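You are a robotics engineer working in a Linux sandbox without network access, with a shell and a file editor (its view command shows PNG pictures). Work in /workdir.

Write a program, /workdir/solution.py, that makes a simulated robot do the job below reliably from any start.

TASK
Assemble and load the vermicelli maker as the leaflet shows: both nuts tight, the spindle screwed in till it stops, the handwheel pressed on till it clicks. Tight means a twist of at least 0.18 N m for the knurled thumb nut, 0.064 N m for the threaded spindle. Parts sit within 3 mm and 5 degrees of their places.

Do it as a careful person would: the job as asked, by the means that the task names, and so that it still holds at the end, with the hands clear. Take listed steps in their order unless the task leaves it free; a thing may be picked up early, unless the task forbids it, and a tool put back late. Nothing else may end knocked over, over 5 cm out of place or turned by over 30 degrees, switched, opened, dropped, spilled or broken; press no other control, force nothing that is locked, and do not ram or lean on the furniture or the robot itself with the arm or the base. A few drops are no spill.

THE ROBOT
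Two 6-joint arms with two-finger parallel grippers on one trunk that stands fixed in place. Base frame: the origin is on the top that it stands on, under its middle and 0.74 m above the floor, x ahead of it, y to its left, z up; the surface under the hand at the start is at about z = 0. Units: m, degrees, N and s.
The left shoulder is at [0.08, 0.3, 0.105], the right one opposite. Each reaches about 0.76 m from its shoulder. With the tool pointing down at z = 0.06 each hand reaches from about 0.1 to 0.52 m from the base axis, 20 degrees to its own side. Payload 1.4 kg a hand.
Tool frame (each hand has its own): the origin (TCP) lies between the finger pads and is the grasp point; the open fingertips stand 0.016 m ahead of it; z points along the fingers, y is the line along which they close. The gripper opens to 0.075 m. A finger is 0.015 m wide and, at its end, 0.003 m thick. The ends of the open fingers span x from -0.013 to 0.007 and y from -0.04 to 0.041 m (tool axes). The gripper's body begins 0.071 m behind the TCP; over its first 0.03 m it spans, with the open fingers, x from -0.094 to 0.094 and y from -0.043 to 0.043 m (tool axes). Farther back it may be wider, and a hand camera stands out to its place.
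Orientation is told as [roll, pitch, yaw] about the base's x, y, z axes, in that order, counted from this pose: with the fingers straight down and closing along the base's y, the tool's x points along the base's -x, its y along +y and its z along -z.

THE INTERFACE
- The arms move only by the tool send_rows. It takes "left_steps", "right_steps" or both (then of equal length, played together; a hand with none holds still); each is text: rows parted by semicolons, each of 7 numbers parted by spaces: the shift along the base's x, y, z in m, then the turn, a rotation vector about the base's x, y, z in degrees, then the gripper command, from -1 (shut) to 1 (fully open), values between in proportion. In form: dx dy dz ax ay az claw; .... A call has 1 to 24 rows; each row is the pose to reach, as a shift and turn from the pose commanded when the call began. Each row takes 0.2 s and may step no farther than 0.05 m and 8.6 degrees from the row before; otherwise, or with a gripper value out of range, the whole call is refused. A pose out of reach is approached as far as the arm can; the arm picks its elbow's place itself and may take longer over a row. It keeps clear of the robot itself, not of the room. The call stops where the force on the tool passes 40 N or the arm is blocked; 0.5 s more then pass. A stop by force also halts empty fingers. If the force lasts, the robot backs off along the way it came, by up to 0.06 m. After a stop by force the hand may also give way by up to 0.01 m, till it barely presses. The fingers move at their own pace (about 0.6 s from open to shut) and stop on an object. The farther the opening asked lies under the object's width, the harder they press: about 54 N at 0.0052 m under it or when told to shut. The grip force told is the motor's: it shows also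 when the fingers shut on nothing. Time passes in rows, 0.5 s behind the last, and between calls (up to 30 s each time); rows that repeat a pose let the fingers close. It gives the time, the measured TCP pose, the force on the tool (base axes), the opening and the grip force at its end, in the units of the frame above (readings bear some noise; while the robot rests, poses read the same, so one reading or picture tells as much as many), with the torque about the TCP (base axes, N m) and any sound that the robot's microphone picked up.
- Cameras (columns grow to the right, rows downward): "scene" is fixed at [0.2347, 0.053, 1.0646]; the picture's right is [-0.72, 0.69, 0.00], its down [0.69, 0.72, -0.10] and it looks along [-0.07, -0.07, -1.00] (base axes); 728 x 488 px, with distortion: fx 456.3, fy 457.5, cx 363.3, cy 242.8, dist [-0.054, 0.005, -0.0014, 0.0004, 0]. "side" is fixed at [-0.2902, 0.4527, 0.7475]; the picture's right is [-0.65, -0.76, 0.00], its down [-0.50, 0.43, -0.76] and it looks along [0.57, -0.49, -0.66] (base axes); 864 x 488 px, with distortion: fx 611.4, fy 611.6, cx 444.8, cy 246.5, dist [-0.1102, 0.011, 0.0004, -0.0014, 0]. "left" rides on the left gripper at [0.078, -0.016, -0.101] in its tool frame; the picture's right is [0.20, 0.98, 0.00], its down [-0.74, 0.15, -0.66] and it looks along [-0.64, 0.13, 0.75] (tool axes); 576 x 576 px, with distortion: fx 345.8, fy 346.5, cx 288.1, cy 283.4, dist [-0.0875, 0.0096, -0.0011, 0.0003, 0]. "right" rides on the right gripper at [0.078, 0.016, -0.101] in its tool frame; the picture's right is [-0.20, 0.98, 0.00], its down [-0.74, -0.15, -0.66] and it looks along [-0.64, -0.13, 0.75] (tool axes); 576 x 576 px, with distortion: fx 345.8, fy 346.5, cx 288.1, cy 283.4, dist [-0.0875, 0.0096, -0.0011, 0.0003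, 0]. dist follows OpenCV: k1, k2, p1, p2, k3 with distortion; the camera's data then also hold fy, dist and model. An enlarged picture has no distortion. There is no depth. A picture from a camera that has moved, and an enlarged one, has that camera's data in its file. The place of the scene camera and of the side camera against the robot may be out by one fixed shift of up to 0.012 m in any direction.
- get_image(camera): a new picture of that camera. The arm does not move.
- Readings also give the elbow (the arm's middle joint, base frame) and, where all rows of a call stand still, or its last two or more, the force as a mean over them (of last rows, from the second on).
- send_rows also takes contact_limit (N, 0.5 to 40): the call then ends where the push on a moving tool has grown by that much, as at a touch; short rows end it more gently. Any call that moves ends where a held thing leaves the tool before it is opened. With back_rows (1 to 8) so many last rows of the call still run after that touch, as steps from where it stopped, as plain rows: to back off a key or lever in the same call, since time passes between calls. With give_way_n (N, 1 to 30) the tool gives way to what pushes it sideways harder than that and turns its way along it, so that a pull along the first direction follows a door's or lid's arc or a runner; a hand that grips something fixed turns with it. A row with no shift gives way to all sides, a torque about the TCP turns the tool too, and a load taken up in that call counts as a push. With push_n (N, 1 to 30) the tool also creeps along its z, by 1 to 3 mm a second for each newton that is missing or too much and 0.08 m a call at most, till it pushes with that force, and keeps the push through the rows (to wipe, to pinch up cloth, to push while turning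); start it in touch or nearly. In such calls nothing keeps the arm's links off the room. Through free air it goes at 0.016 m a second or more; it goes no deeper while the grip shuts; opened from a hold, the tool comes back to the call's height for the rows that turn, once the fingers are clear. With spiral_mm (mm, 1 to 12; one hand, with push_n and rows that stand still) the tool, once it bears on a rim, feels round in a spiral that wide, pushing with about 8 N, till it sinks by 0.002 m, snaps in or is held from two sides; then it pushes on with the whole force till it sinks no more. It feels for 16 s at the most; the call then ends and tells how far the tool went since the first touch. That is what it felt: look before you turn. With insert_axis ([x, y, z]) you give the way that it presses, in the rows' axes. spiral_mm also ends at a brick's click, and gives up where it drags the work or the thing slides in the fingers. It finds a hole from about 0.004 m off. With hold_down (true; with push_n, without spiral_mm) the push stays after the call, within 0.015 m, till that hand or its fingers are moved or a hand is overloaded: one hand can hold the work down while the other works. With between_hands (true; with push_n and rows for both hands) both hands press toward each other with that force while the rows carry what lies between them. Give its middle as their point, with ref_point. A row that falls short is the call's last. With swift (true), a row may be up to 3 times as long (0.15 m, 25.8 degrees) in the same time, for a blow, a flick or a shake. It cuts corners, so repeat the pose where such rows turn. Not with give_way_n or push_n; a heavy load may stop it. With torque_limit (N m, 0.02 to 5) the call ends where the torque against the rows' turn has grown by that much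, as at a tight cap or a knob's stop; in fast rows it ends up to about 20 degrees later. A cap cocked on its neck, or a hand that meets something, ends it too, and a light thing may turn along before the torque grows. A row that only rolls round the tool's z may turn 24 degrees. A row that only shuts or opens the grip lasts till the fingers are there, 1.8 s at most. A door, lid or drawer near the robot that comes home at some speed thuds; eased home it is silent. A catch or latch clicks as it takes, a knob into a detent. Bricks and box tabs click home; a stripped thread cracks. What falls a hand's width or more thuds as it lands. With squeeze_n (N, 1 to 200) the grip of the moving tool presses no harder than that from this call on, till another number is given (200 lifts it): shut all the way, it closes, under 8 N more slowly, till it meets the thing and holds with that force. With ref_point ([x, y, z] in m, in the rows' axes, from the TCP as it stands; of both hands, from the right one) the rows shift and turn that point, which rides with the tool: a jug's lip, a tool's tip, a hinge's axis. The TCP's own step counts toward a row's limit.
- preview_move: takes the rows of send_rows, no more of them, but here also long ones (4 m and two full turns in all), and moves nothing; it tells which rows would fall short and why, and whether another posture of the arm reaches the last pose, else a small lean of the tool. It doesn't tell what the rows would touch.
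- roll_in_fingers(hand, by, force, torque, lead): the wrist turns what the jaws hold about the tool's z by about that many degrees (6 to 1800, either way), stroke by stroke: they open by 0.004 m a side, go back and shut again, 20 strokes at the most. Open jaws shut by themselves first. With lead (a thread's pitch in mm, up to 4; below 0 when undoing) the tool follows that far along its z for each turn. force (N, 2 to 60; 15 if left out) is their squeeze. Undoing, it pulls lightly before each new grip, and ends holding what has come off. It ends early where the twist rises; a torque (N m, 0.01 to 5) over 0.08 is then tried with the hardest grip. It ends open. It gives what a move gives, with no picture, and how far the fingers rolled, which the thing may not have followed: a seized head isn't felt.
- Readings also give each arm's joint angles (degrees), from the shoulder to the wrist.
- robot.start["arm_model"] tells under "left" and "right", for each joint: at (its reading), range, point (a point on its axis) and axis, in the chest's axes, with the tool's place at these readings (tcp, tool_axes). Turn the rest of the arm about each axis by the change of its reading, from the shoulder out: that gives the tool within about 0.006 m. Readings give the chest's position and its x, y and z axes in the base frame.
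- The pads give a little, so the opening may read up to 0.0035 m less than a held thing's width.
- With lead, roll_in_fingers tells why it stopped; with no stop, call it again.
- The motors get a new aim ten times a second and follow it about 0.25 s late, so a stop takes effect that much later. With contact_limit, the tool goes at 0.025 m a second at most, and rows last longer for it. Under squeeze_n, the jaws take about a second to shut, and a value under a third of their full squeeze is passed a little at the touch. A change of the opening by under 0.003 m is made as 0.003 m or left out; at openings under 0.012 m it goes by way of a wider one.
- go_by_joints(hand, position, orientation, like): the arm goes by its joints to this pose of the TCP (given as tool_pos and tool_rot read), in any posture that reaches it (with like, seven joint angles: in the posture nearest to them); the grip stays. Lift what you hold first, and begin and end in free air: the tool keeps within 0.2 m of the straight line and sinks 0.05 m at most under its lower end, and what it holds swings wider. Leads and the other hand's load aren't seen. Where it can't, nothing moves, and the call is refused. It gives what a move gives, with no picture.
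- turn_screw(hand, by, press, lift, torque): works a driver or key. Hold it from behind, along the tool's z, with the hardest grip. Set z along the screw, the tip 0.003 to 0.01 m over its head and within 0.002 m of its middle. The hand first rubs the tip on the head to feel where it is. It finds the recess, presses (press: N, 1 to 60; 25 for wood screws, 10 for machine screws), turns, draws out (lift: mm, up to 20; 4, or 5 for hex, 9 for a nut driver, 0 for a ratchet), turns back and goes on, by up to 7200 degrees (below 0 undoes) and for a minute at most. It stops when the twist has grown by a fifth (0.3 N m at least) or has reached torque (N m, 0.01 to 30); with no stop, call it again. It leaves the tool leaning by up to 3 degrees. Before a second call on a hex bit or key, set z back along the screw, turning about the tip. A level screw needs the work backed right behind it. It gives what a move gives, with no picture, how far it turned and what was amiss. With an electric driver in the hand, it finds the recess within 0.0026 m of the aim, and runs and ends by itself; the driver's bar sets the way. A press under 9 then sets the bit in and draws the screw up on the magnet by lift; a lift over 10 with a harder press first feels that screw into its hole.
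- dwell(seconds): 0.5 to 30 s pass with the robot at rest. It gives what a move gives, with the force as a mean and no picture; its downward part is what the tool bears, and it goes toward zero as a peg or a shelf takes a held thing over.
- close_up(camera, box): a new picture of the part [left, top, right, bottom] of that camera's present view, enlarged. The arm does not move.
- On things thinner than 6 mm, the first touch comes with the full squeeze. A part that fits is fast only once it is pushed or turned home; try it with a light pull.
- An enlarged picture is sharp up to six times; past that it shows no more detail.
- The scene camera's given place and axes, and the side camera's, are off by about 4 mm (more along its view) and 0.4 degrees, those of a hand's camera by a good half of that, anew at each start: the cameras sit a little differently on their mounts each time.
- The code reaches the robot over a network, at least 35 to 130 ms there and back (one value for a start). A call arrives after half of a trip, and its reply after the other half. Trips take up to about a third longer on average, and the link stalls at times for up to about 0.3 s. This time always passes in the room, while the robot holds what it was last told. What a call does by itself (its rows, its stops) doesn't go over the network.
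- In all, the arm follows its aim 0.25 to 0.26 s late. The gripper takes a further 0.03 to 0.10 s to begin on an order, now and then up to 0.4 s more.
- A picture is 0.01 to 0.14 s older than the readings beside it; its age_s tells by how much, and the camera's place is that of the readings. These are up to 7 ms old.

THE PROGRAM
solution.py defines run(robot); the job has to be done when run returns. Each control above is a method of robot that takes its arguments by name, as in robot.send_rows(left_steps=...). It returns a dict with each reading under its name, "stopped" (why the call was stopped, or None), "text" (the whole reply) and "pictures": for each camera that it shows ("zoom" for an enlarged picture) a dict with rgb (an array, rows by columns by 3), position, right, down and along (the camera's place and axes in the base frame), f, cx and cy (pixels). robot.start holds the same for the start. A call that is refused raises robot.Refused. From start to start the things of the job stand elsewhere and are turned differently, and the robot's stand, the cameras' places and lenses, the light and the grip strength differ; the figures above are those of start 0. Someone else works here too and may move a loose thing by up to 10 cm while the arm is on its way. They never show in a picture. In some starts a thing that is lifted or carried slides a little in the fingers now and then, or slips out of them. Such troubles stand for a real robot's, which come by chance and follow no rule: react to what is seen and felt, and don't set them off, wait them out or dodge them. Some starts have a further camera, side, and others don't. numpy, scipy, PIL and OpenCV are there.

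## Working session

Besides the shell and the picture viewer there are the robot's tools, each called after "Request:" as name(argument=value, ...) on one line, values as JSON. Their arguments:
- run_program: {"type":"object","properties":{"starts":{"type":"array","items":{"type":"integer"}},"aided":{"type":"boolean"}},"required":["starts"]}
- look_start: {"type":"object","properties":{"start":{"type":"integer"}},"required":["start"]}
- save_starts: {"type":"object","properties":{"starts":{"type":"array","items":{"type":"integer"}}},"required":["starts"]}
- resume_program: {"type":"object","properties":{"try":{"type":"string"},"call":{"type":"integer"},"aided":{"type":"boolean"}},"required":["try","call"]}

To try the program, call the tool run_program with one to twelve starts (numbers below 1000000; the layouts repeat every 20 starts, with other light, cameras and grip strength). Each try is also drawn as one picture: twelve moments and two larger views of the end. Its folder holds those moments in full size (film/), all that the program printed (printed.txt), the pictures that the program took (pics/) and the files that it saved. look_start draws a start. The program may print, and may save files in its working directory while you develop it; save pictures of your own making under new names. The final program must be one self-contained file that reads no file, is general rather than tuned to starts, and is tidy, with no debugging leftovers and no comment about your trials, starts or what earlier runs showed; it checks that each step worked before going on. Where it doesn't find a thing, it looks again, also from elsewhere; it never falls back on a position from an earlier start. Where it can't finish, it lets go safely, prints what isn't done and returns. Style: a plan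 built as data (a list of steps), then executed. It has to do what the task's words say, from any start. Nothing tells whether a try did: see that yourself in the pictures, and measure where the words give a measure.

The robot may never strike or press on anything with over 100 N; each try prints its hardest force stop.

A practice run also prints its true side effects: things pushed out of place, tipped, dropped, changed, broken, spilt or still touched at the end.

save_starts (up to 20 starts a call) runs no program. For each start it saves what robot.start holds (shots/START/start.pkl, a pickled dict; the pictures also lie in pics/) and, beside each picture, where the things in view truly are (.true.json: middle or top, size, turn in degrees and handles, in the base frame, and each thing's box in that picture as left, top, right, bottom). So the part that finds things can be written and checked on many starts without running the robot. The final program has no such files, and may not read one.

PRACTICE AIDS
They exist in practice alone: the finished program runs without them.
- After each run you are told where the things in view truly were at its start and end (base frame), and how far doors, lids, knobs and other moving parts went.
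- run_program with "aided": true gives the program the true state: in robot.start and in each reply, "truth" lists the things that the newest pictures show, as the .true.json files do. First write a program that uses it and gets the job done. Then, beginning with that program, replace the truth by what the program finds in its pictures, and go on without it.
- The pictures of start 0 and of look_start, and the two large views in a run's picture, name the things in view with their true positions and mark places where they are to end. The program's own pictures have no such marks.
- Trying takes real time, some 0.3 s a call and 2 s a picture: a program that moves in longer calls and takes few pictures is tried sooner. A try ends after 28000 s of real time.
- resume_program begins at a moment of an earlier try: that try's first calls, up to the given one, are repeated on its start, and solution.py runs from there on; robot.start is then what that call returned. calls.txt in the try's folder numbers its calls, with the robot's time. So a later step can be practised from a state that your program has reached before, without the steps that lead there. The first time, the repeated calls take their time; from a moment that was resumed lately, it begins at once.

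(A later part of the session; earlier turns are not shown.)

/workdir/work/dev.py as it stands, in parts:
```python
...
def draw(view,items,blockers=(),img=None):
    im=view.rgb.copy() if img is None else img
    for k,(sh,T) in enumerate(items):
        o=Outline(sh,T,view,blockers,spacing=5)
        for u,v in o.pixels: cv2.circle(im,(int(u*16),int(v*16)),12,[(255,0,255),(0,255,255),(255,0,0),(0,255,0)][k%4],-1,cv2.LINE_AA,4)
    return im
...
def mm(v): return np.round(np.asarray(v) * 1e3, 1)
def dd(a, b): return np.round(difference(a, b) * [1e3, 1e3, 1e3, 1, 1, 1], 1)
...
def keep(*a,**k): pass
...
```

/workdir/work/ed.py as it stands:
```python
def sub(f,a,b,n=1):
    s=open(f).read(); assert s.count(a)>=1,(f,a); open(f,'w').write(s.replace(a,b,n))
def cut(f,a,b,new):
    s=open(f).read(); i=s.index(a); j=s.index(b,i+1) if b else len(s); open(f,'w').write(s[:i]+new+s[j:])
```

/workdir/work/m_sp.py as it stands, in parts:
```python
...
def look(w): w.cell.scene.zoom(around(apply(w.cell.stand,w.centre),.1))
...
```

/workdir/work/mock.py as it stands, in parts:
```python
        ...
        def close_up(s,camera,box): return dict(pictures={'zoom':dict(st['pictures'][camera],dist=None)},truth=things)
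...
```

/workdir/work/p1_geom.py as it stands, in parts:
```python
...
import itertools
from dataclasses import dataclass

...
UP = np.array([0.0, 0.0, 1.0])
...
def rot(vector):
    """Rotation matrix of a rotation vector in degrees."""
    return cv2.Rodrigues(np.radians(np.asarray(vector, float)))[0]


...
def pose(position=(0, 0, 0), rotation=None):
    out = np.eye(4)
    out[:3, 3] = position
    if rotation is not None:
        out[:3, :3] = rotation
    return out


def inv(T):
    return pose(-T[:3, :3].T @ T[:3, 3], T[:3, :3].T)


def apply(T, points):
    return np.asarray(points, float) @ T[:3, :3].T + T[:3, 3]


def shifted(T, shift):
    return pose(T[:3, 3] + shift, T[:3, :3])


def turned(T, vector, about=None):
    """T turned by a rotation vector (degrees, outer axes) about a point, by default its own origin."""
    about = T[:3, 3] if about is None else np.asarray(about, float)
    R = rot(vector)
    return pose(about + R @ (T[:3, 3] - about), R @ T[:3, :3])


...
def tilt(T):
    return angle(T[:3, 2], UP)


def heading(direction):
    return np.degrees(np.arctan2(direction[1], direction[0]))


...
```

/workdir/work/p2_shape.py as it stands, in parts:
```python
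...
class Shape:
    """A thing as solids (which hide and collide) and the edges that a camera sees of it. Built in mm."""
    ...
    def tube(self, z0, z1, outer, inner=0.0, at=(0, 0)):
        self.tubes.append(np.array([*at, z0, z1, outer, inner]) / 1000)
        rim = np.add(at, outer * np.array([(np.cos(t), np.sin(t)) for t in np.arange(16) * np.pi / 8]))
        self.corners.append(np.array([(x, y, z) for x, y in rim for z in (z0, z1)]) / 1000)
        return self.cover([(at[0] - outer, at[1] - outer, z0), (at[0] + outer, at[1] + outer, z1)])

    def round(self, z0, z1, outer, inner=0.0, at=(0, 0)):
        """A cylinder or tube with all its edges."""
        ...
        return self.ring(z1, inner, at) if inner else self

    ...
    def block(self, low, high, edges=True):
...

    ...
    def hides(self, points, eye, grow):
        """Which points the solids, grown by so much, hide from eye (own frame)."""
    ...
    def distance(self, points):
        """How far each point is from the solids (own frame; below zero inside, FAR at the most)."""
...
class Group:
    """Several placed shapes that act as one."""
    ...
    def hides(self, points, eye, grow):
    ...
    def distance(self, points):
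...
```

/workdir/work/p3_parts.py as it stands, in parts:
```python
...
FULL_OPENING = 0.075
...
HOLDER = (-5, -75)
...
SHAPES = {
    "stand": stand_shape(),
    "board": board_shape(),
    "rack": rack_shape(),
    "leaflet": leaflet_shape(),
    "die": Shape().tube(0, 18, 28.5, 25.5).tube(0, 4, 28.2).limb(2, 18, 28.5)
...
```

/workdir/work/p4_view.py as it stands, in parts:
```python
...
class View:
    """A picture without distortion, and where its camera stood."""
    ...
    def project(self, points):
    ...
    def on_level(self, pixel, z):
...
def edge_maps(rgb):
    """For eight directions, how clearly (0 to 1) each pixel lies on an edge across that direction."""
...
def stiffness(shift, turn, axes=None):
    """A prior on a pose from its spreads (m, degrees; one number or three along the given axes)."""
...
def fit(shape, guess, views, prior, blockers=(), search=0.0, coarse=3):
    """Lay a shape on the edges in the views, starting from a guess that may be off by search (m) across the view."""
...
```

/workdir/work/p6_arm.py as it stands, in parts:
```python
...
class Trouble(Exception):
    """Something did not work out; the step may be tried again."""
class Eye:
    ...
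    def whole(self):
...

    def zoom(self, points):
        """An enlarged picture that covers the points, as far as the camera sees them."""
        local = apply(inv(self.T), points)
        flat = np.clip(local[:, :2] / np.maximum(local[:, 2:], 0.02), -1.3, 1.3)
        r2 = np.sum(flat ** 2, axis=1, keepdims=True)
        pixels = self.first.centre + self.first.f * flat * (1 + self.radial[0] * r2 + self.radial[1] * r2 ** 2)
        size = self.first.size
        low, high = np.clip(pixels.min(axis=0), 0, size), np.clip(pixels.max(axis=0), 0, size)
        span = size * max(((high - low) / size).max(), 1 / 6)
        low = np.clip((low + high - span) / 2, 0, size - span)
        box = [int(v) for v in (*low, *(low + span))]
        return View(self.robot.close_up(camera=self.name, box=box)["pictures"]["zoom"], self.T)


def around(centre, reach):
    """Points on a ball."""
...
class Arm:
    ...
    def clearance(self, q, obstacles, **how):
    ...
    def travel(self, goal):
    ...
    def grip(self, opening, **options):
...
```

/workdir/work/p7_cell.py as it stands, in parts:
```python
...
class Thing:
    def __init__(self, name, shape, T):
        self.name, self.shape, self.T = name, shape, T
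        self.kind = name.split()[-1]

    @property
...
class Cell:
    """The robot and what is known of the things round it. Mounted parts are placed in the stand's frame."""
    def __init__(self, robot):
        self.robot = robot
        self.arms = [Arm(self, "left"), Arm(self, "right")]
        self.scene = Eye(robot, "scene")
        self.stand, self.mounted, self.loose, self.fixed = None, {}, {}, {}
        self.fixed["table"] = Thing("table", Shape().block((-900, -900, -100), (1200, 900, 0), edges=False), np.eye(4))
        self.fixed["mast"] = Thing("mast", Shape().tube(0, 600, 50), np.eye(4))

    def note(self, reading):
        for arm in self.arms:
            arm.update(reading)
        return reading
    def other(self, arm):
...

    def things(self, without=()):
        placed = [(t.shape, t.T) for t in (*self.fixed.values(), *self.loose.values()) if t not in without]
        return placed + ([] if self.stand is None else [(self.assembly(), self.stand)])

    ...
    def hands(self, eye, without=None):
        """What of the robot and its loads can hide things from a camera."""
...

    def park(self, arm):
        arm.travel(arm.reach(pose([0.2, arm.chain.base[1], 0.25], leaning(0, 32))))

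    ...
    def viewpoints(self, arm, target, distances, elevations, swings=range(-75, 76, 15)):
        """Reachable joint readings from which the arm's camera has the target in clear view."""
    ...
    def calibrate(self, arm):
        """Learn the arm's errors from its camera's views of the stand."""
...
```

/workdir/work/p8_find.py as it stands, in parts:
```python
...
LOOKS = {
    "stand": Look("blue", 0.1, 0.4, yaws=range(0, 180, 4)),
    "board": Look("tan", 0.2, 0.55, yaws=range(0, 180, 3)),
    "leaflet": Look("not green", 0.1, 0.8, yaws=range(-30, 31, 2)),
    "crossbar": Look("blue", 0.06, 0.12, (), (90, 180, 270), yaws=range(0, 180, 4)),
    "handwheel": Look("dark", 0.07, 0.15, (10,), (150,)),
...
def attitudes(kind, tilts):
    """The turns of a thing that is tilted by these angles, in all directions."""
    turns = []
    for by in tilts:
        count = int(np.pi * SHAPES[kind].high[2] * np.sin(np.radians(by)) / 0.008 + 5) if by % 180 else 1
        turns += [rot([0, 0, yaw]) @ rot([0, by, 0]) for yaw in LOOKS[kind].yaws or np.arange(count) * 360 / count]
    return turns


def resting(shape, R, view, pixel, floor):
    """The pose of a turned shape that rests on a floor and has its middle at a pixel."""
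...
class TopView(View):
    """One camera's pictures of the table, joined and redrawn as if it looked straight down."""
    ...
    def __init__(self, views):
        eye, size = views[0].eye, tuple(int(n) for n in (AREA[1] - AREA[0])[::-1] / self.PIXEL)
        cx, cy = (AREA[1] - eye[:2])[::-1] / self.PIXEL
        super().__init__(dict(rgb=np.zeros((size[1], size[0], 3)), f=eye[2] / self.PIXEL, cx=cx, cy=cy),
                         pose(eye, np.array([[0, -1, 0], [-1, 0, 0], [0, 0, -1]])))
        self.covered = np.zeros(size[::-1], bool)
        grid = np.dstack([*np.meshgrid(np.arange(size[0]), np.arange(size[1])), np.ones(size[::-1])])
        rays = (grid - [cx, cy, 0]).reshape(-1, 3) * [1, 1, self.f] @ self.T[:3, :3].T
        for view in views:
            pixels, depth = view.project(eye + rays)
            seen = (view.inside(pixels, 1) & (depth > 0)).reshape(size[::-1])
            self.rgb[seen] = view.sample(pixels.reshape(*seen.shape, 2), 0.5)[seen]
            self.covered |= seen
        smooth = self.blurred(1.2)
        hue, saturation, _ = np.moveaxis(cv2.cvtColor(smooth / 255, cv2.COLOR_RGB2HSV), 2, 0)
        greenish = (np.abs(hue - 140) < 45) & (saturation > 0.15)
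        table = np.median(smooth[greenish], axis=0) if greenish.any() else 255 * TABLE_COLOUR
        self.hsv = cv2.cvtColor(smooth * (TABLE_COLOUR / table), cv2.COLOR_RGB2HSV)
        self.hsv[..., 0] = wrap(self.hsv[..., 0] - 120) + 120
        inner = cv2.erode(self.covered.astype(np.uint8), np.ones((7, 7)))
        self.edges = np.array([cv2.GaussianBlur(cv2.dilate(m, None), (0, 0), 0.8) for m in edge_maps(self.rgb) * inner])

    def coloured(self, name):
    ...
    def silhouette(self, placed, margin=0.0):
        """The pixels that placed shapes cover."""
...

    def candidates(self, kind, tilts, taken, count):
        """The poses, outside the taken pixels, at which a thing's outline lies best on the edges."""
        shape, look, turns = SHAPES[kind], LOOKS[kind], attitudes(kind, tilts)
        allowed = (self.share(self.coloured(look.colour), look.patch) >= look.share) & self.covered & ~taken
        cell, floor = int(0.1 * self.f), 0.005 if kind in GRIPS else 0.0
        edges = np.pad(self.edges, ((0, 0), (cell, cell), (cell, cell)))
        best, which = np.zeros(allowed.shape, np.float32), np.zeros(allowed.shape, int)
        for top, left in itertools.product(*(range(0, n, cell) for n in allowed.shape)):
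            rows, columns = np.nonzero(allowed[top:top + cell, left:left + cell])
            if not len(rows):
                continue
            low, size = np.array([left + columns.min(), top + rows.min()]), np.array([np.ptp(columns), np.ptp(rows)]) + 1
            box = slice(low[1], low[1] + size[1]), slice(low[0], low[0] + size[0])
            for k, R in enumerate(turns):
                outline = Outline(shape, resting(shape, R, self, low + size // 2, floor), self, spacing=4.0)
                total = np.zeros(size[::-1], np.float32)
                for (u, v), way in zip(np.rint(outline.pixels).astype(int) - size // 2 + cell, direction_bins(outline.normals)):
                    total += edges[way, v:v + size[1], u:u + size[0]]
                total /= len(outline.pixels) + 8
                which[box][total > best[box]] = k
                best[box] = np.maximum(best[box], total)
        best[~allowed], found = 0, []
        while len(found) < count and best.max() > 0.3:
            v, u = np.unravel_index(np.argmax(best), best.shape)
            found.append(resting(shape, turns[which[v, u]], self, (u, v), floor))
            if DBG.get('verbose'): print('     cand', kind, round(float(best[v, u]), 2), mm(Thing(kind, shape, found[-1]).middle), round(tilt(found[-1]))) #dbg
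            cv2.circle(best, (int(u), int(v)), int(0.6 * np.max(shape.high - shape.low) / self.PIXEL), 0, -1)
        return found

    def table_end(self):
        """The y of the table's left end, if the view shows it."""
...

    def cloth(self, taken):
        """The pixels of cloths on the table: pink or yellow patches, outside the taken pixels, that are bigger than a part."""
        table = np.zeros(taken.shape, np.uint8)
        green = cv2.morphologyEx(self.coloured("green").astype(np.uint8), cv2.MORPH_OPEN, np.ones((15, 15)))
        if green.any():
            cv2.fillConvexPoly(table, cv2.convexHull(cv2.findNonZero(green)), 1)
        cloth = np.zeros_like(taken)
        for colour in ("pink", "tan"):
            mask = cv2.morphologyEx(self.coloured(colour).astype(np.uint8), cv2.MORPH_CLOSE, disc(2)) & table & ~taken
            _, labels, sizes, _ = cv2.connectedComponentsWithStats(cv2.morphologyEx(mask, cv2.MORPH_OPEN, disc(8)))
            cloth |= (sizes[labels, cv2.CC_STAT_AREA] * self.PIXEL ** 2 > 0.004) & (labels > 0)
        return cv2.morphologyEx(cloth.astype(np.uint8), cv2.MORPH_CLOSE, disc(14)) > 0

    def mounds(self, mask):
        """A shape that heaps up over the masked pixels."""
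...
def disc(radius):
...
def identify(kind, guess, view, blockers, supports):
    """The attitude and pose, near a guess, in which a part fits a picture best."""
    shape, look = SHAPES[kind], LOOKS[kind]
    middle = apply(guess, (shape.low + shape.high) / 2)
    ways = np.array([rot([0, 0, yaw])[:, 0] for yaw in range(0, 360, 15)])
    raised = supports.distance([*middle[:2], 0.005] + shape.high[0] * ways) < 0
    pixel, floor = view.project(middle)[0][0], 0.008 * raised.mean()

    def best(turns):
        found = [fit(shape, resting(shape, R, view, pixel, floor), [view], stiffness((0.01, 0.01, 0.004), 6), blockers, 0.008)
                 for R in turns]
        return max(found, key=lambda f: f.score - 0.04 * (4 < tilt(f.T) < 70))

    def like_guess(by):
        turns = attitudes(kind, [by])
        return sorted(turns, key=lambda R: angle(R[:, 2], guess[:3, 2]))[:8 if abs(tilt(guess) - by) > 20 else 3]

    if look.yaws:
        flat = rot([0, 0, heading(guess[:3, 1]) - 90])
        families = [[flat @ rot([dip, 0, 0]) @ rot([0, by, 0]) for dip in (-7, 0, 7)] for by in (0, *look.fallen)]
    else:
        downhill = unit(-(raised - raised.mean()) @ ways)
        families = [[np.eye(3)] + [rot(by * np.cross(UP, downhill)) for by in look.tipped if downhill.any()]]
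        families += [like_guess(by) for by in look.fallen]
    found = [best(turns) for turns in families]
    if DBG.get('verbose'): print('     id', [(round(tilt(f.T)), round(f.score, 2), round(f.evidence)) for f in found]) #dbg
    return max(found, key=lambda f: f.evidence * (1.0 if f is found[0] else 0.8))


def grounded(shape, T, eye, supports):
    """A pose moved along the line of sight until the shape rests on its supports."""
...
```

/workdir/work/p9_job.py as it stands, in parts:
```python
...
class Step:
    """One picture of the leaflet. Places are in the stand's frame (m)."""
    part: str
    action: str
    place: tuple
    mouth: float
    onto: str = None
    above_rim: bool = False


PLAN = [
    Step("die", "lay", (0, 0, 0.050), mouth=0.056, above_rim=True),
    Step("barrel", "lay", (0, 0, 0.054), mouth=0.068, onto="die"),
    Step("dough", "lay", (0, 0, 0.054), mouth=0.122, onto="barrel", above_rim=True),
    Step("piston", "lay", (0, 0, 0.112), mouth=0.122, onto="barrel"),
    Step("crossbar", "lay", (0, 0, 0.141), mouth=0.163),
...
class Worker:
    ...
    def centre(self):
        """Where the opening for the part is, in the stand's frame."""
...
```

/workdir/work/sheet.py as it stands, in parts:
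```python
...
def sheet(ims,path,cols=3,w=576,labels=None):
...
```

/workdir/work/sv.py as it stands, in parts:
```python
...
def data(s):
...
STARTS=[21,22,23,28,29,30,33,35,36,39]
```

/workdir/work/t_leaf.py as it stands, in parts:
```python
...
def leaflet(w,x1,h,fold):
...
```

View /workdir/work/a.png

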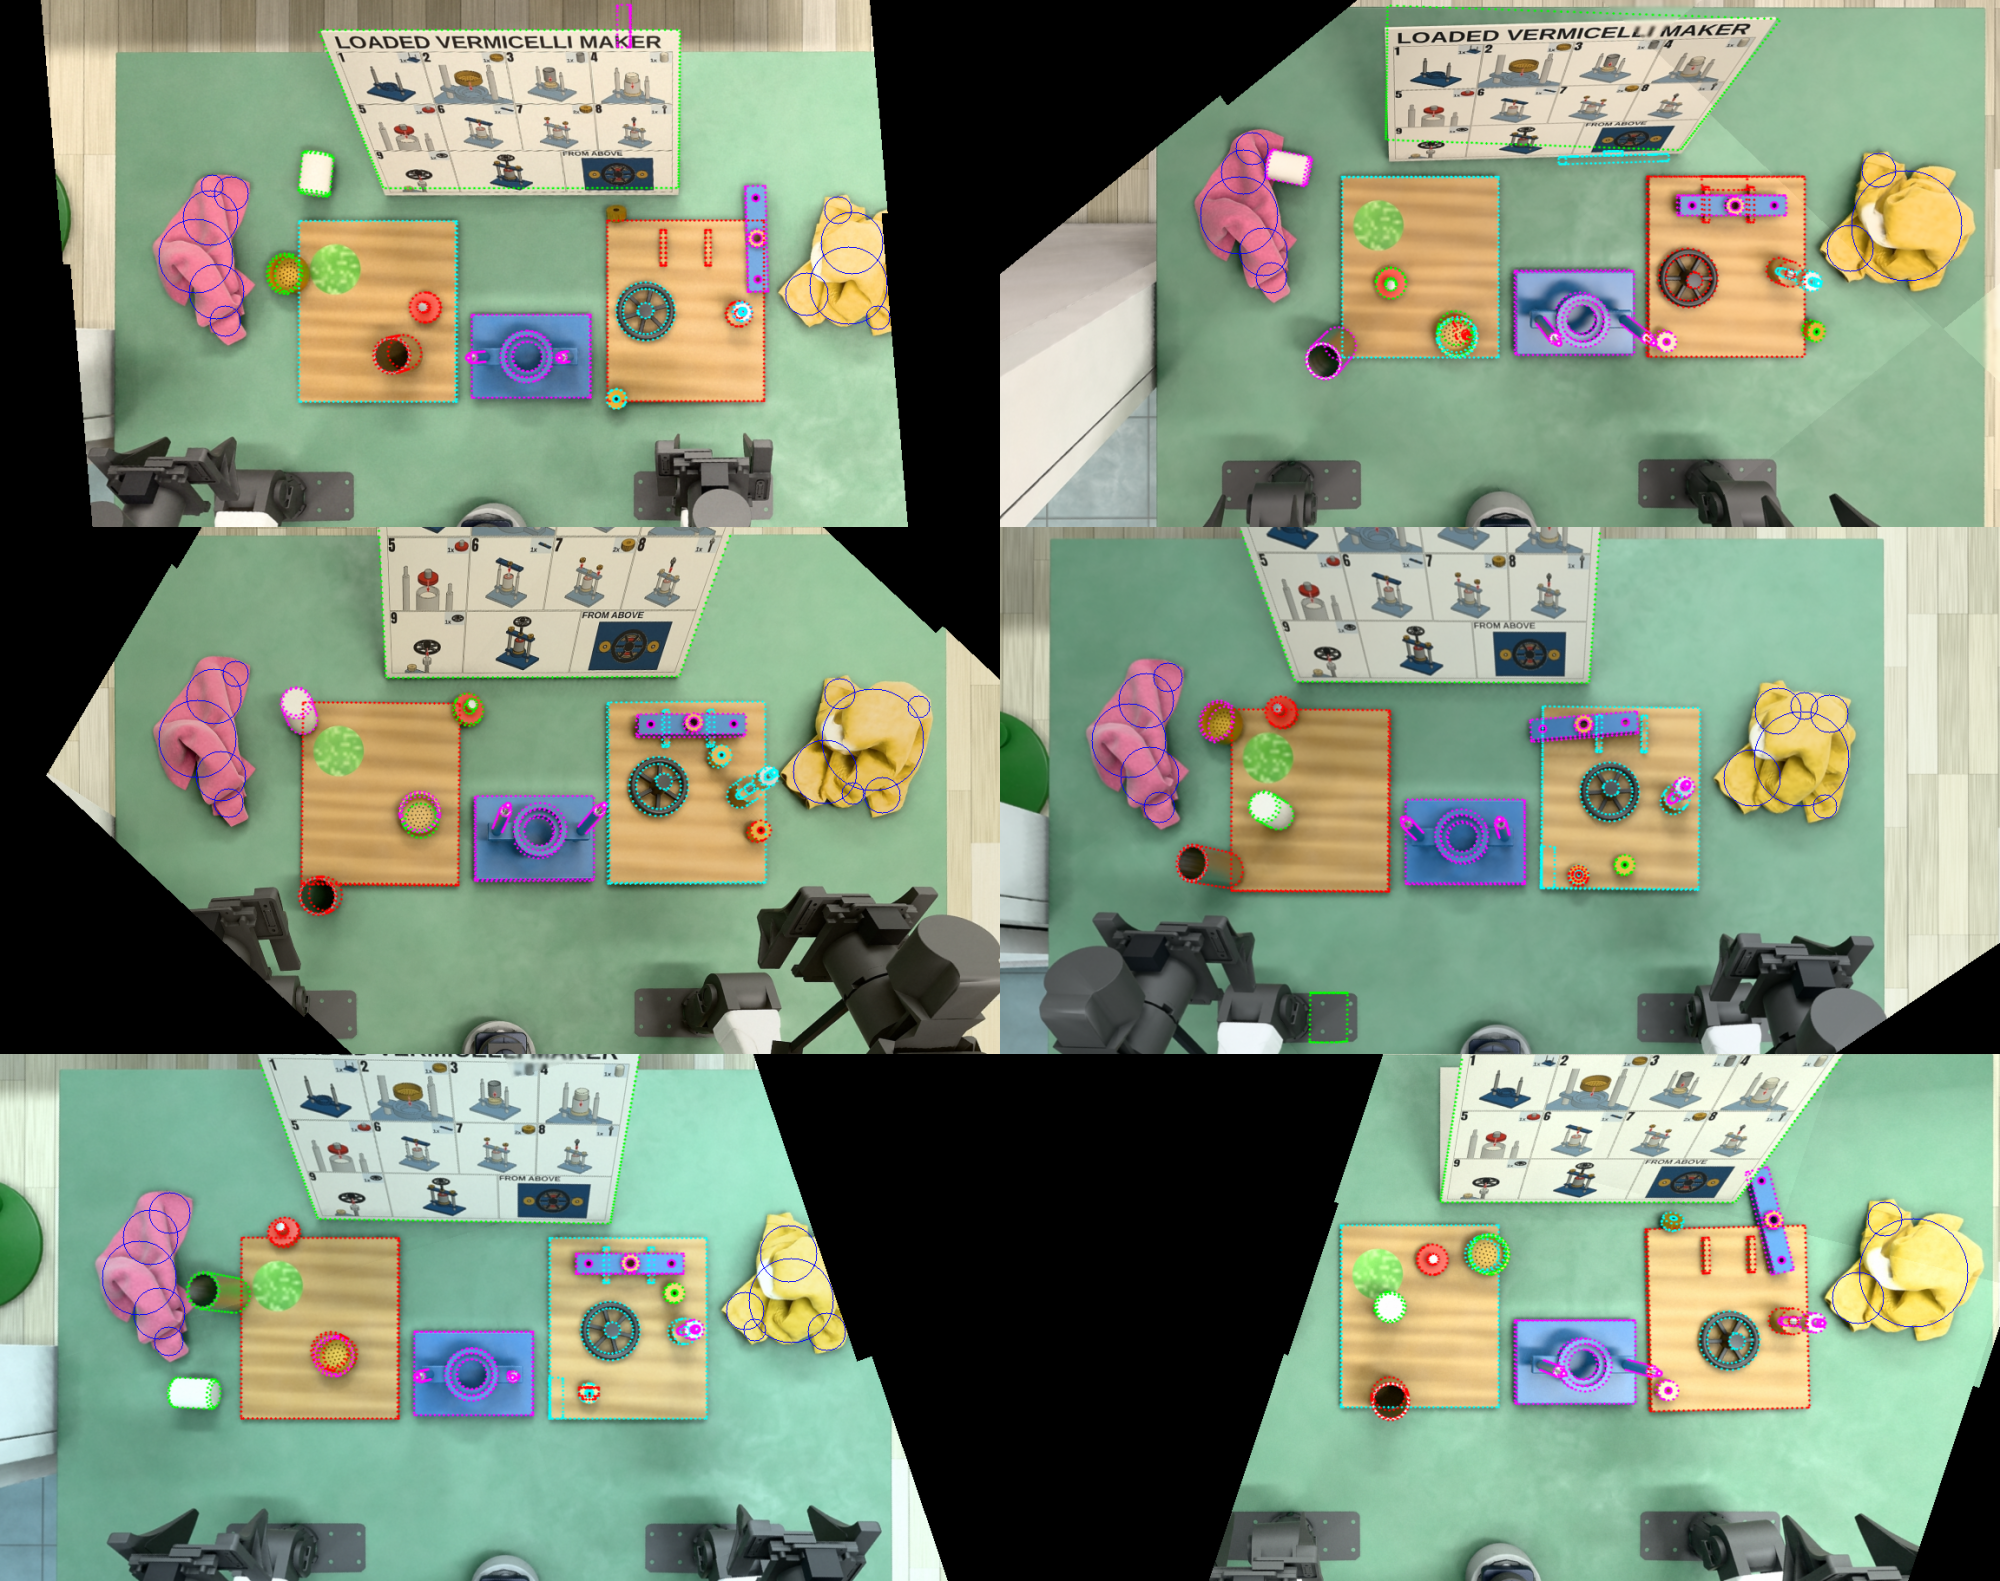

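```bash
cd /workdir/work && python3 - <<'E'
from ed import *
f='p8_find.py'
sub(f,"np.sin(np.radians(by)) / 0.008 + 5)","np.sin(np.radians(by)) / 0.008 + 8)")
sub(f,'''        inner = cv2.erode(self.covered.astype(np.uint8), np.ones((7, 7)))
        self.edges = np.array([cv2.GaussianBlur(cv2.dilate(m, None), (0, 0), 0.8) for m in edge_maps(self.rgb) * inner])
''','''
    def edges(self, image, ignored):
        """The image's edge maps, spread a little, without the ignored pixels."""
        inner = cv2.erode(self.covered.astype(np.uint8), disc(3)) & ~ignored
        return np.array([cv2.GaussianBlur(cv2.dilate(m, None), (0, 0), 0.8) for m in edge_maps(image) * inner])
''')
sub(f,"def candidates(self, kind, tilts, taken, count):","def candidates(self, kind, edges, taken, count):")
sub(f,"""        shape, look, turns = SHAPES[kind], LOOKS[kind], attitudes(kind, tilts)
""","""        shape, look = SHAPES[kind], LOOKS[kind]
        turns = attitudes(kind, (0, *look.tipped, *look.fallen))
""")
sub(f,"np.pad(self.edges,","np.pad(edges,")
sub(f,"+ shape.high[0] * ways) < 0","+ (shape.high[0] + 0.003) * ways) < 0")
sub(f,"return max(found, key=lambda f: f.evidence * (1.0 if f is found[0] else 0.8))","return max(found, key=lambda f: f.count * f.score ** 3 * (1.0 if f is found[0] else 0.8))")
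sub(f,'''    def best(turns):
        found = [fit(shape, resting(shape, R, view, pixel, floor), [view], stiffness((0.01, 0.01, 0.004), 6), blockers, 0.008)
                 for R in turns]
''','''    def best(turns):
        guesses = [resting(shape, R, view, pixel, floor) for R in turns]
        found = [fit(shape, T, [view], stiffness((0.01, 0.01, 0.004), 6), blockers, 0.008, coarse=2) for T in guesses]
''')
sub(f,"[:8 if abs(tilt(guess) - by) > 20 else 3]","[:None if abs(tilt(guess) - by) > 20 and len(turns) < 17 else 4]")
sub('p7_cell.py','''        self.fixed["mast"] = Thing("mast", Shape().tube(0, 600, 50), np.eye(4))
''','''        self.fixed["mast"] = Thing("mast", Shape().tube(0, 600, 50), np.eye(4))
        for arm in self.arms:
            plate = Shape().block((-38, -102, 0), (38, 102, 10), edges=False)
            self.fixed[arm.side + " plate"] = Thing("plate", plate, pose([*arm.chain.base[:2], 0]))
''')
sub('p7_cell.py','''    def park(self, arm):''','''    def supports(self):
        """What parts may lie on."""
        level = [(t.shape, t.T) for t in self.fixed.values() if t.kind in ("table", "board", "rack", "plate")]
        return Group(level + [(SHAPES["stand"], self.stand)])

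    def tuck(self, arm):
        arm.travel(np.array([0.0, -60, 110, 80, 90, 0]))

    def park(self, arm):''')
sub('p6_arm.py','''    def zoom(self, points):
        """An enlarged picture that covers the points, as far as the camera sees them."""
        local = apply(inv(self.T), points)
        flat = np.clip(local[:, :2] / np.maximum(local[:, 2:], 0.02), -1.3, 1.3)
        r2 = np.sum(flat ** 2, axis=1, keepdims=True)
        pixels = self.first.centre + self.first.f * flat * (1 + self.radial[0] * r2 + self.radial[1] * r2 ** 2)
        size = self.first.size
        low, high = np.clip(pixels.min(axis=0), 0, size), np.clip(pixels.max(axis=0), 0, size)
        span = size * max(((high - low) / size).max(), 1 / 6)
        low = np.clip((low + high - span) / 2, 0, size - span)
        box = [int(v) for v in (*low, *(low + span))]
        return View(self.robot.close_up(camera=self.name, box=box)["pictures"]["zoom"], self.T)
''','''    def pixels(self, points):
        """Where points are in the camera's plain picture."""
        local = apply(inv(self.T), points)
        flat = np.clip(local[:, :2] / np.maximum(local[:, 2:], 0.02), -1.3, 1.3)
        r2 = np.sum(flat ** 2, axis=1, keepdims=True)
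        return self.first.centre + self.first.f * flat * (1 + self.radial[0] * r2 + self.radial[1] * r2 ** 2)

    def enlarged(self, low, high):
        size = self.first.size
        low, high = np.clip(low, 0, size), np.clip(high, 0, size)
        span = size * max(((high - low) / size).max(), 1 / 6)
        low = np.clip((low + high - span) / 2, 0, size - span)
        box = [int(v) for v in (*low, *(low + span))]
        return View(self.robot.close_up(camera=self.name, box=box)["pictures"]["zoom"], self.T)

    def zoom(self, points):
        """An enlarged picture that covers the points, as far as the camera sees them."""
        pixels = self.pixels(points)
        return self.enlarged(pixels.min(axis=0), pixels.max(axis=0))

    def tiles(self, points):
        """Enlarged pictures of those ninths of the view that hold any of the points."""
        ninth = self.first.size / 3
        cells = {tuple(cell) for cell in (self.pixels(points) // ninth).astype(int) if 0 <= cell.min() and cell.max() < 3}
        return [self.enlarged((np.array(cell) - 0.1) * ninth, (np.array(cell) + 1.1) * ninth) for cell in sorted(cells)]
''')
E
cat >> p8_find.py <<'E'


class Survey:
    """Finds the stand, the furnishings and the loose parts, with the scene camera first and then from the hands."""

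    def __init__(self, cell):
        self.cell = cell
        self.mapped = False

    def missing(self):
        """The kinds of parts that are neither mounted, held nor known to lie somewhere."""
        cell = self.cell
        known = [*cell.loose.values(), *cell.mounted.values(), *(arm.load for arm in cell.arms if arm.load)]
        return list((Counter(step.kind for step in PLAN) - Counter(thing.kind for thing in known)).elements())

    def scene_view(self):
        cell = self.cell
        for arm in cell.arms:
            cell.tuck(arm)
        grid = [(x, y, 0) for x in np.linspace(0.05, 0.62, 12) for y in np.linspace(-0.55, 0.55, 22)]
        return [cell.scene.whole()] + cell.scene.tiles(np.array(grid))

    def hand_looks(self, arms=None):
        """Bring the hands' cameras over one stretch of the table after another."""
        cell = self.cell
        for x, y in ((0.36, 0.42), (0.38, 0.2), (0.42, 0.0), (0.22, 0.08), (0.22, 0.45)):
            for arm in arms or cell.arms:
                cell.tuck(cell.other(arm))
                obstacles = cell.obstacles(arm)
                options = cell.viewpoints(arm, np.array([x, -arm.mirror * y, 0]), (0.34, 0.3), (58, 50), (0, -20, 20))
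                q = next((q for q, _ in options if arm.clearance(q, obstacles) > 0.03), None)
                if q is not None:
                    arm.grip(FULL_OPENING)
                    arm.travel(q)
                    yield arm.eye

    def begin(self):
        """Get to know the table and the arms' errors."""
        cell = self.cell
        views = self.scene_view()
        self.find_furnishings(TopView(views), cell.scene)
        if cell.stand is None:
            for eye in self.hand_looks():
                self.find_furnishings(TopView([eye.whole()]), eye)
                if cell.stand is not None:
                    break
            else:
                raise Trouble("the stand can't be found")
        for view in views:
            view.T = cell.scene.T
        self.study(TopView(views), cell.scene)
        for arm in cell.arms:
            cell.calibrate(arm)
            cell.park(arm)
        for eye in self.hand_looks(cell.arms[:1]) if "wall" not in cell.fixed else ():
            self.study(TopView([eye.whole()]), eye)
            if "wall" in cell.fixed:
                break

    def find(self, kind):
        """Look for what is missing until a part of this kind is known."""
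        cell = self.cell
        self.study(TopView(self.scene_view()), cell.scene)
        for eye in self.hand_looks() if not cell.lying(kind) else ():
            self.study(TopView([eye.whole()]), eye)
            if cell.lying(kind):
                break

    def review(self):
        """Forget the loose parts that the scene camera shows to have gone."""
        cell = self.cell
        for part in list(cell.loose.values()):
            hidden = cell.hands(cell.scene) + cell.things(without=[part], with_cloth=False)
            if Group(hidden).hides(around(part.middle, part.radius) + part.radius * UP, cell.scene.T[:3, 3], 0.01).mean() > 0.25:
                continue
            view = cell.scene.zoom(around(part.middle, part.radius + 0.015))
            found = fit(part.shape, part.T, [view], stiffness(0.004, 3.0), hidden, 0.008)
            log('  review', part.name, round(found.score, 2), found.count, dd(found.T, part.T)) #dbg
            if found.count > 30 and found.score < 0.7 * part.score:
                del cell.loose[part.name]

    def find_furnishings(self, top, eye):
        """The stand, the boards and the leaflet. Their sizes also tell how high the scene camera is."""
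        cell = self.cell
        robot, plain = top.silhouette(cell.hands(eye), 0.01), np.zeros_like(top.covered)
        table = View(dict(rgb=np.dstack([60 * top.coloured("green")] * 3), f=top.f, cx=top.centre[0], cy=top.centre[1]), top.T)
        placed = {}
        for kind, view, count in (("stand", top, 1), ("board", top, 2), ("leaflet", table, 1)):
            taken = robot | top.silhouette([(SHAPES[name.split()[-1]], f.T) for name, f in placed.items()])
            for k, guess in enumerate(top.candidates(kind, top.edges(view.rgb, plain), taken, count)):
                options = [(kind, guess)] + [("rack", turned(guess, [0, 0, yaw])) for yaw in (0, 180) if kind == "board"]
                fits = [(name, fit(SHAPES[name], T, [view], stiffness((0.01, 0.01, 0.008), (0.1, 0.1, 3)), cell.hands(eye)))
                        for name, T in options]
                name, found = max(fits, key=lambda o: o[1].evidence)
                log('  found', name, round(found.score, 2), mm(found.T[:3, 3]), round(heading(found.T[:3, 0]), 1)) #dbg
                if found.score > (0.4 if kind == "leaflet" else 0.55):
                    placed[name if kind != "board" else f"{k} {name}"] = found
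        heights = [f.T[2, 3] for name, f in placed.items() if name != "leaflet"]
        if heights and eye is cell.scene:
            eye.T = shifted(eye.T, -np.mean(heights) * UP)
        for name, found in placed.items():
            T = pose([*top.on_level(top.project(found.T[:3, 3])[0][0], np.mean(heights or [0]))[:2], 0],
                     rot([0, 0, heading(found.T[:3, 0])]))
            if name == "stand":
                cell.stand = turned(T, [0, 0, 180 * (T[0, 0] < 0)])
            else:
                cell.fixed.setdefault(name, Thing(name, SHAPES[name.split()[-1]], T))

    def study(self, top, eye):
        """Take from a top view the table's end, the cloths and the missing parts."""
        cell = self.cell
        end = top.table_end() if "wall" not in cell.fixed else None
        if end is not None:
            wall = Shape().block((-900, 0, 0), (1200, 300, 900), edges=False)
            cell.fixed["wall"] = Thing("wall", wall, pose([0, end - 0.02, 0]))
        boards = top.silhouette([(t.shape, t.T) for t in cell.fixed.values() if t.kind in ("board", "rack")])
        rims = cv2.morphologyEx(boards.astype(np.uint8), cv2.MORPH_GRADIENT, disc(3)) > 0
        tall = [t for t in cell.fixed.values() if t.kind in ("mast", "leaflet", "plate")] + list(cell.loose.values())
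        taken = top.silhouette(cell.hands(eye), 0.01) | top.silhouette([(t.shape, t.T) for t in tall], 0.002)
        stand = top.silhouette([(SHAPES["stand"], cell.stand)] + [(p.shape, cell.stand @ p.T) for p in cell.mounted.values()])
        cloth = top.cloth(taken | stand | boards | rims)
        fresh = top.mounds(cloth & ~np.asarray(self.mapped))
        if fresh.tubes:
            cell.fixed[f"{len(cell.fixed)} cloth"] = Thing("cloth", fresh, np.eye(4))
        self.mapped = self.mapped | (top.covered & ~taken)
        taken |= (cv2.erode(cloth.astype(np.uint8), disc(6)) > 0) | ~top.over_table()
        seat = top.silhouette([(Shape().tube(40, 165, 40), cell.stand)])
        self.find_parts(top, eye, top.edges(top.rgb, rims), taken | seat, stand)

    def find_parts(self, top, eye, edges, taken, stand):
        cell, options = self.cell, []
        supports, blockers = cell.supports(), cell.hands(eye) + cell.things(with_cloth=False)
        for kind, count in Counter(self.missing()).items():
            guesses = top.candidates(kind, edges, taken | (stand & (kind == "crossbar")), count + 2)
            if kind == "spindle":
                guesses[:0] = [t.T @ pose(np.array([*HOLDER, 8]) / 1000) for t in cell.fixed.values() if t.kind == "rack"]
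            for guess in guesses:
                part = Thing(kind, SHAPES[kind], guess)
                view = eye.zoom(around(part.middle, part.radius + 0.012))
                found = identify(kind, guess, view, blockers, supports)
                part.T, part.score = found.T, found.score
                if kind != "spindle" or tilt(found.T) > 20:
                    part.T = grounded(part.shape, found.T, view.eye, supports)
                log('  option', kind, round(found.score, 2), found.count, mm(part.middle), round(tilt(part.T))); keep('id' + kind, part.shape, found.T, [view], blockers) #dbg
                merit = found.score - 0.1 * (tilt(found.T) > 70 and kind != "dough") - 0.3 * (found.count < 25)
                if abs(part.T[2, 3] - found.T[2, 3]) < 0.015:
                    options.append((merit, part))
                count -= merit > 0.84
                if not count:
                    break
        for merit, part in sorted(options, key=lambda o: -o[0]):
            free = all(t.shape.distance(apply(inv(t.T), [part.middle]))[0] > 0.005 and np.linalg.norm(t.middle - part.middle) > 0.024
                       for t in cell.loose.values())
            if merit > 0.48 and free and part.kind in self.missing():
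                part.name = next(name for k in itertools.count() if (name := f"{k} {part.kind}") not in cell.loose)
                cell.loose[part.name] = part
E
python3 - <<'E'
from ed import *
f='p8_find.py'
sub(f,'''        table = np.zeros(taken.shape, np.uint8)
        green = cv2.morphologyEx(self.coloured("green").astype(np.uint8), cv2.MORPH_OPEN, np.ones((15, 15)))
        if green.any():
            cv2.fillConvexPoly(table, cv2.convexHull(cv2.findNonZero(green)), 1)
        cloth = np.zeros_like(taken)
''','''        cloth, table = np.zeros_like(taken), self.over_table()
''')
sub(f,'''    def cloth(self, taken):''','''    def over_table(self):
        table = np.zeros(self.covered.shape, np.uint8)
        green = cv2.morphologyEx(self.coloured("green").astype(np.uint8), cv2.MORPH_OPEN, disc(7))
        if green.any():
            cv2.fillConvexPoly(table, cv2.convexHull(cv2.findNonZero(green)), 1)
        return table > 0

    def cloth(self, taken):''')
sub('p1_geom.py','from dataclasses','from collections import Counter\nfrom dataclasses')
sub('p7_cell.py','        self.kind = name.split()[-1]\n','        self.kind, self.score = name.split()[-1], 0.0\n')
sub('p7_cell.py','''    def things(self, without=()):
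        placed = [(t.shape, t.T) for t in (*self.fixed.values(), *self.loose.values()) if t not in without]
''','''    def lying(self, kind):
        return [part for part in self.loose.values() if part.kind == kind]

    def things(self, without=(), with_cloth=True):
        placed = [(t.shape, t.T) for t in (*self.fixed.values(), *self.loose.values())
                  if t not in without and (with_cloth or t.kind not in ("cloth", "table", "wall"))]
''')
sub('p9_job.py','''    above_rim: bool = False
''','''    above_rim: bool = False

    @property
    def kind(self):
        return self.part.split()[-1]
''')
E
cat > t_det.py <<'E'
from sv import *
import time
NAME={'rack':'spindle board','board':'barrel board','spindle':'threaded spindle','barrel':'press barrel'}
ims=[]; LOG=[]
def log(*a): LOG.append(' '.join(map(str,a)))
import dev; dev.log=log
for s in map(int,sys.argv[1:]) if sys.argv[1:] else STARTS:
    D=data(s); t0=time.time(); tiles=[View(p) for p in D['tiles']]; views=[View(D['whole']['scene'])]+tiles; LOG.clear()
    cell=Cell(type('R',(),{'start':D['start']})()); cell.note(D['reading'])
    def zoom(P):
        c=P.mean(axis=0); v=max(tiles,key=lambda v:np.min(np.r_[v.project(c)[0][0],v.size-v.project(c)[0][0]])); return v
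    cell.scene.zoom=zoom
    S=Survey(cell); S.find_furnishings(TopView(views),cell.scene)
    for v in views: v.T=cell.scene.T
    v=TopView(views); S.study(v,cell.scene); out=[]
    tr=lambda kind:[t for t in D['things'] if t['name'].endswith(NAME.get(kind,kind))]
    off=cell.stand[:3,3]-tr('stand')[0]['centre']; off[2]=0
    for p in [*cell.fixed.values(),*cell.loose.values()]:
        if p.kind not in SHAPES: continue
        m=p.middle-off; t=min(tr(p.kind),key=lambda t:np.linalg.norm(m-t['centre'])); e=np.linalg.norm(m-t['centre'])
        if e>.005 or abs(tilt(p.T)-t['tilt'])>5 or 0<p.score<.7: out.append(f"{p.kind} {p.score:.2f} e{np.rint(mm(m-t['centre'])).astype(int).tolist()} t{tilt(p.T):.0f}/{t['tilt']}")
    print(s,round(time.time()-t0),'s',len(cell.fixed),'missing',S.missing(),'n',len(LOG),' | '.join(out))
    if len(sys.argv)>1: print('\n'.join(LOG))
    ims.append(draw(v,[(t.shape,t.T) for t in [*cell.fixed.values(),*cell.loose.values()] if t.kind in SHAPES]))
sheet(ims[:6],'a.png',2,1000)
E
python3 t_det.py
```

```text
21 23 s 9 missing ['nut'] n 19 dough 0.68 e[0, 0, 0] t90/90 | die 0.64 e[-118, -148, 2] t1/12 | nut 0.69 e[100, -24, 6] t92/0
22 31 s 8 missing ['nut'] n 19 dough 0.70 e[87, -462, 0] t90/89
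23 31 s 9 missing [] n 22 
28 33 s 9 missing [] n 23 die 0.61 e[0, 1, 1] t15/13
29 32 s 9 missing [] n 23 barrel 0.70 e[-88, -164, 4] t3/13
30 28 s 8 missing ['nut'] n 21 die 0.96 e[1, 0, 4] t8/0 | dough 0.69 e[0, 1, 0] t1/0
33 31 s 9 missing [] n 20 
35 31 s 9 missing ['nut'] n 23 die 0.92 e[-1, 1, 4] t8/0 | dough 0.67 e[-2, 1, 1] t91/90
36 32 s 9 missing [] n 24 nut 0.52 e[0, 1, -1] t2/33
39 29 s 9 missing [] n 22 crossbar 0.92 e[-4, -1, 8] t1/0 | nut 0.62 e[67, -26, 6] t90/0
```

```bash
cd /workdir/work && python3 t_det.py 21 22 29 30 35 39 | cut -c1-110 | grep -v "crossbar\|piston\|handwheel\|spindle\|stand\|board\|rack"
```

```text
21 24 s 9 missing ['nut'] n 19 dough 0.68 e[0, 0, 0] t90/90 | die 0.64 e[-118, -148, 2] t1/12 | nut 0.69 e[100
  found leaflet 0.63 [478.9 -45.3  -5.1] -0.0
  option die 0.64 65 [246.5 150.7  17.5] 1
  option die 0.56 61 [364.3 299.8  15.5] 14
  option die 0.63 71 [ 307.5 -204.7   36.5] 90
  option barrel 0.86 67 [248.7 135.2  42.2] 1
  option dough 0.68 59 [506.3 258.1  21. ] 90
  option dough 0.59 51 [ 310.  -337.3   67.8] 3
  option dough 0.23 39 [ 670.7 -285.5   21.3] 91
  option nut 0.7 72 [ 272.9 -213.6   21.8] 89
  option nut 0.64 57 [ 411.4 -366.4   21.9] 87
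  option nut 0.69 72 [ 273.6 -218.6   21.9] 89
  option nut 0.69 59 [ 286.8 -191.9   22. ] 92
22 33 s 8 missing ['nut'] n 19 dough 0.70 e[87, -462, 0] t90/89
  found leaflet 0.3 [552.1 -47.4   4.4] -1.7
  option die 0.89 60 [280.   63.7  17.6] 1
  option barrel 0.7 68 [292.1  67.   44.6] 7
  option barrel 0.72 69 [260.8 241.2  39.9] 12
  option barrel 0.42 64 [364.  162.8  43.5] 4
  option dough 0.7 59 [519.4 302.6  21.5] 91
  option dough 0.6 54 [603.7 104.2  21.6] 89
  option dough 0.7 55 [ 605.5 -161.9   21.1] 90
  option nut 0.72 56 [ 477.7 -332.6   21.9] 88
  option nut 0.89 33 [ 272.4 -232.7   16.1] 1
  option nut 0.77 44 [284.8  57.7  21.8] 89
  option nut 0.79 56 [283.6  71.4  21.9] 87
29 29 s 9 missing [] n 23 barrel 0.70 e[-88, -164, 4] t3/13
  found leaflet 0.9 [519.5  52.6  -4.8] -1.0
  option die 0.75 60 [324.6 230.2  18.1] 2
  option die 0.64 59 [ 378.2 -165.3   37.2] 96
  option die 0.62 63 [ 338.1 -162.4   36.8] 88
  option barrel 0.7 64 [325.1 223.5  43.1] 3
  option barrel 0.84 60 [327.   86.8  83.9] 89
  option barrel 0.8 62 [327.1 -21.5  85.5] 89
  option dough 0.82 52 [272.6 431.5  21.3] 91
  option dough 0.42 50 [ 358.5 -252.3   68. ] 5
  option dough 0.36 54 [ 423.3 -374.6   21.5] 89
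  option nut 0.67 55 [ 456.1 -180.5   21.8] 89
  option nut 0.93 35 [ 272.4 -126.2   16.2] 1
  option nut 0.89 34 [ 414.2 -246.5   16.1] 1
30 25 s 8 missing ['nut'] n 21 die 0.96 e[1, 0, 4] t8/0 | dough 0.69 e[0, 1, 0] t1/0
  found leaflet 0.7 [ 545.1 -123.5    4.4] -0.0
  option die 0.96 88 [470.3  20.9  21.1] 8
  option barrel 0.66 91 [467.7  29.4  43.7] 4
  option barrel 0.94 88 [270.9 160.7  42.3] 1
  option dough 0.69 77 [396.7 160.8  37.3] 1
  option dough 0.42 58 [ 385.  -395.1   59.2] 93
  option dough 0.31 60 [ 552.9 -340.6   29.5] 2
  option nut 0.83 41 [ 278.7 -230.5   16.2] 1
  option nut 0.68 66 [468.   23.7  22.1] 92
  option nut 0.73 63 [465.1  29.5  22.1] 83
  option nut 0.57 58 [ 516.6 -377.3   18. ] 86
35 29 s 9 missing ['nut'] n 23 die 0.92 e[-1, 1, 4] t8/0 | dough 0.67 e[-2, 1, 1] t91/90
  found leaflet 0.93 [525.5   2.8  -6. ] -0.4
  option die 0.92 86 [271.3 168.8  20.8] 8
  option barrel 0.72 86 [263.8 166.2  43.3] 3
  option barrel 0.86 72 [377.1 300.6  42.2] 0
  option dough 0.67 72 [484.5  40.5  21.6] 91
  option dough 0.42 62 [ 455.  -426.3   21.4] 91
  option dough 0.38 51 [ 363.  -315.6   58.9] 90
  option nut 0.57 70 [ 450.7 -137.8   22.4] 94
  option nut 0.77 74 [266.1 174.8  21.9] 89
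  option nut 0.85 38 [ 293.9 -321.3   16.2] 1
  option nut 0.68 85 [280.  153.5  21.8] 89
  found leaflet 0.96 [542.9  60.4  -2.7] -1.2
  option die 0.56 77 [295.8 298.6  18.6] 3
  option die 0.73 68 [271.  359.6  17.1] 0
  option die 0.57 64 [ 459.4 -214.5   44.4] 89
  option barrel 0.88 82 [278.7 277.8  42.2] 1
  option dough 0.79 69 [457.6 279.1  37.1] 0
  option dough 0.4 62 [ 374.9 -257.9   68.3] 4
  option dough 0.44 75 [ 457.9 -378.6   21.7] 88
  option nut 0.91 41 [ 290.6 -115.    16.2] 1
  option nut 0.6 59 [ 477.5 -243.9   22. ] 86
  option nut 0.79 49 [272.1 352.1  22. ] 86
  option nut 0.62 48 [ 358.7 -140.    21.8] 90
```

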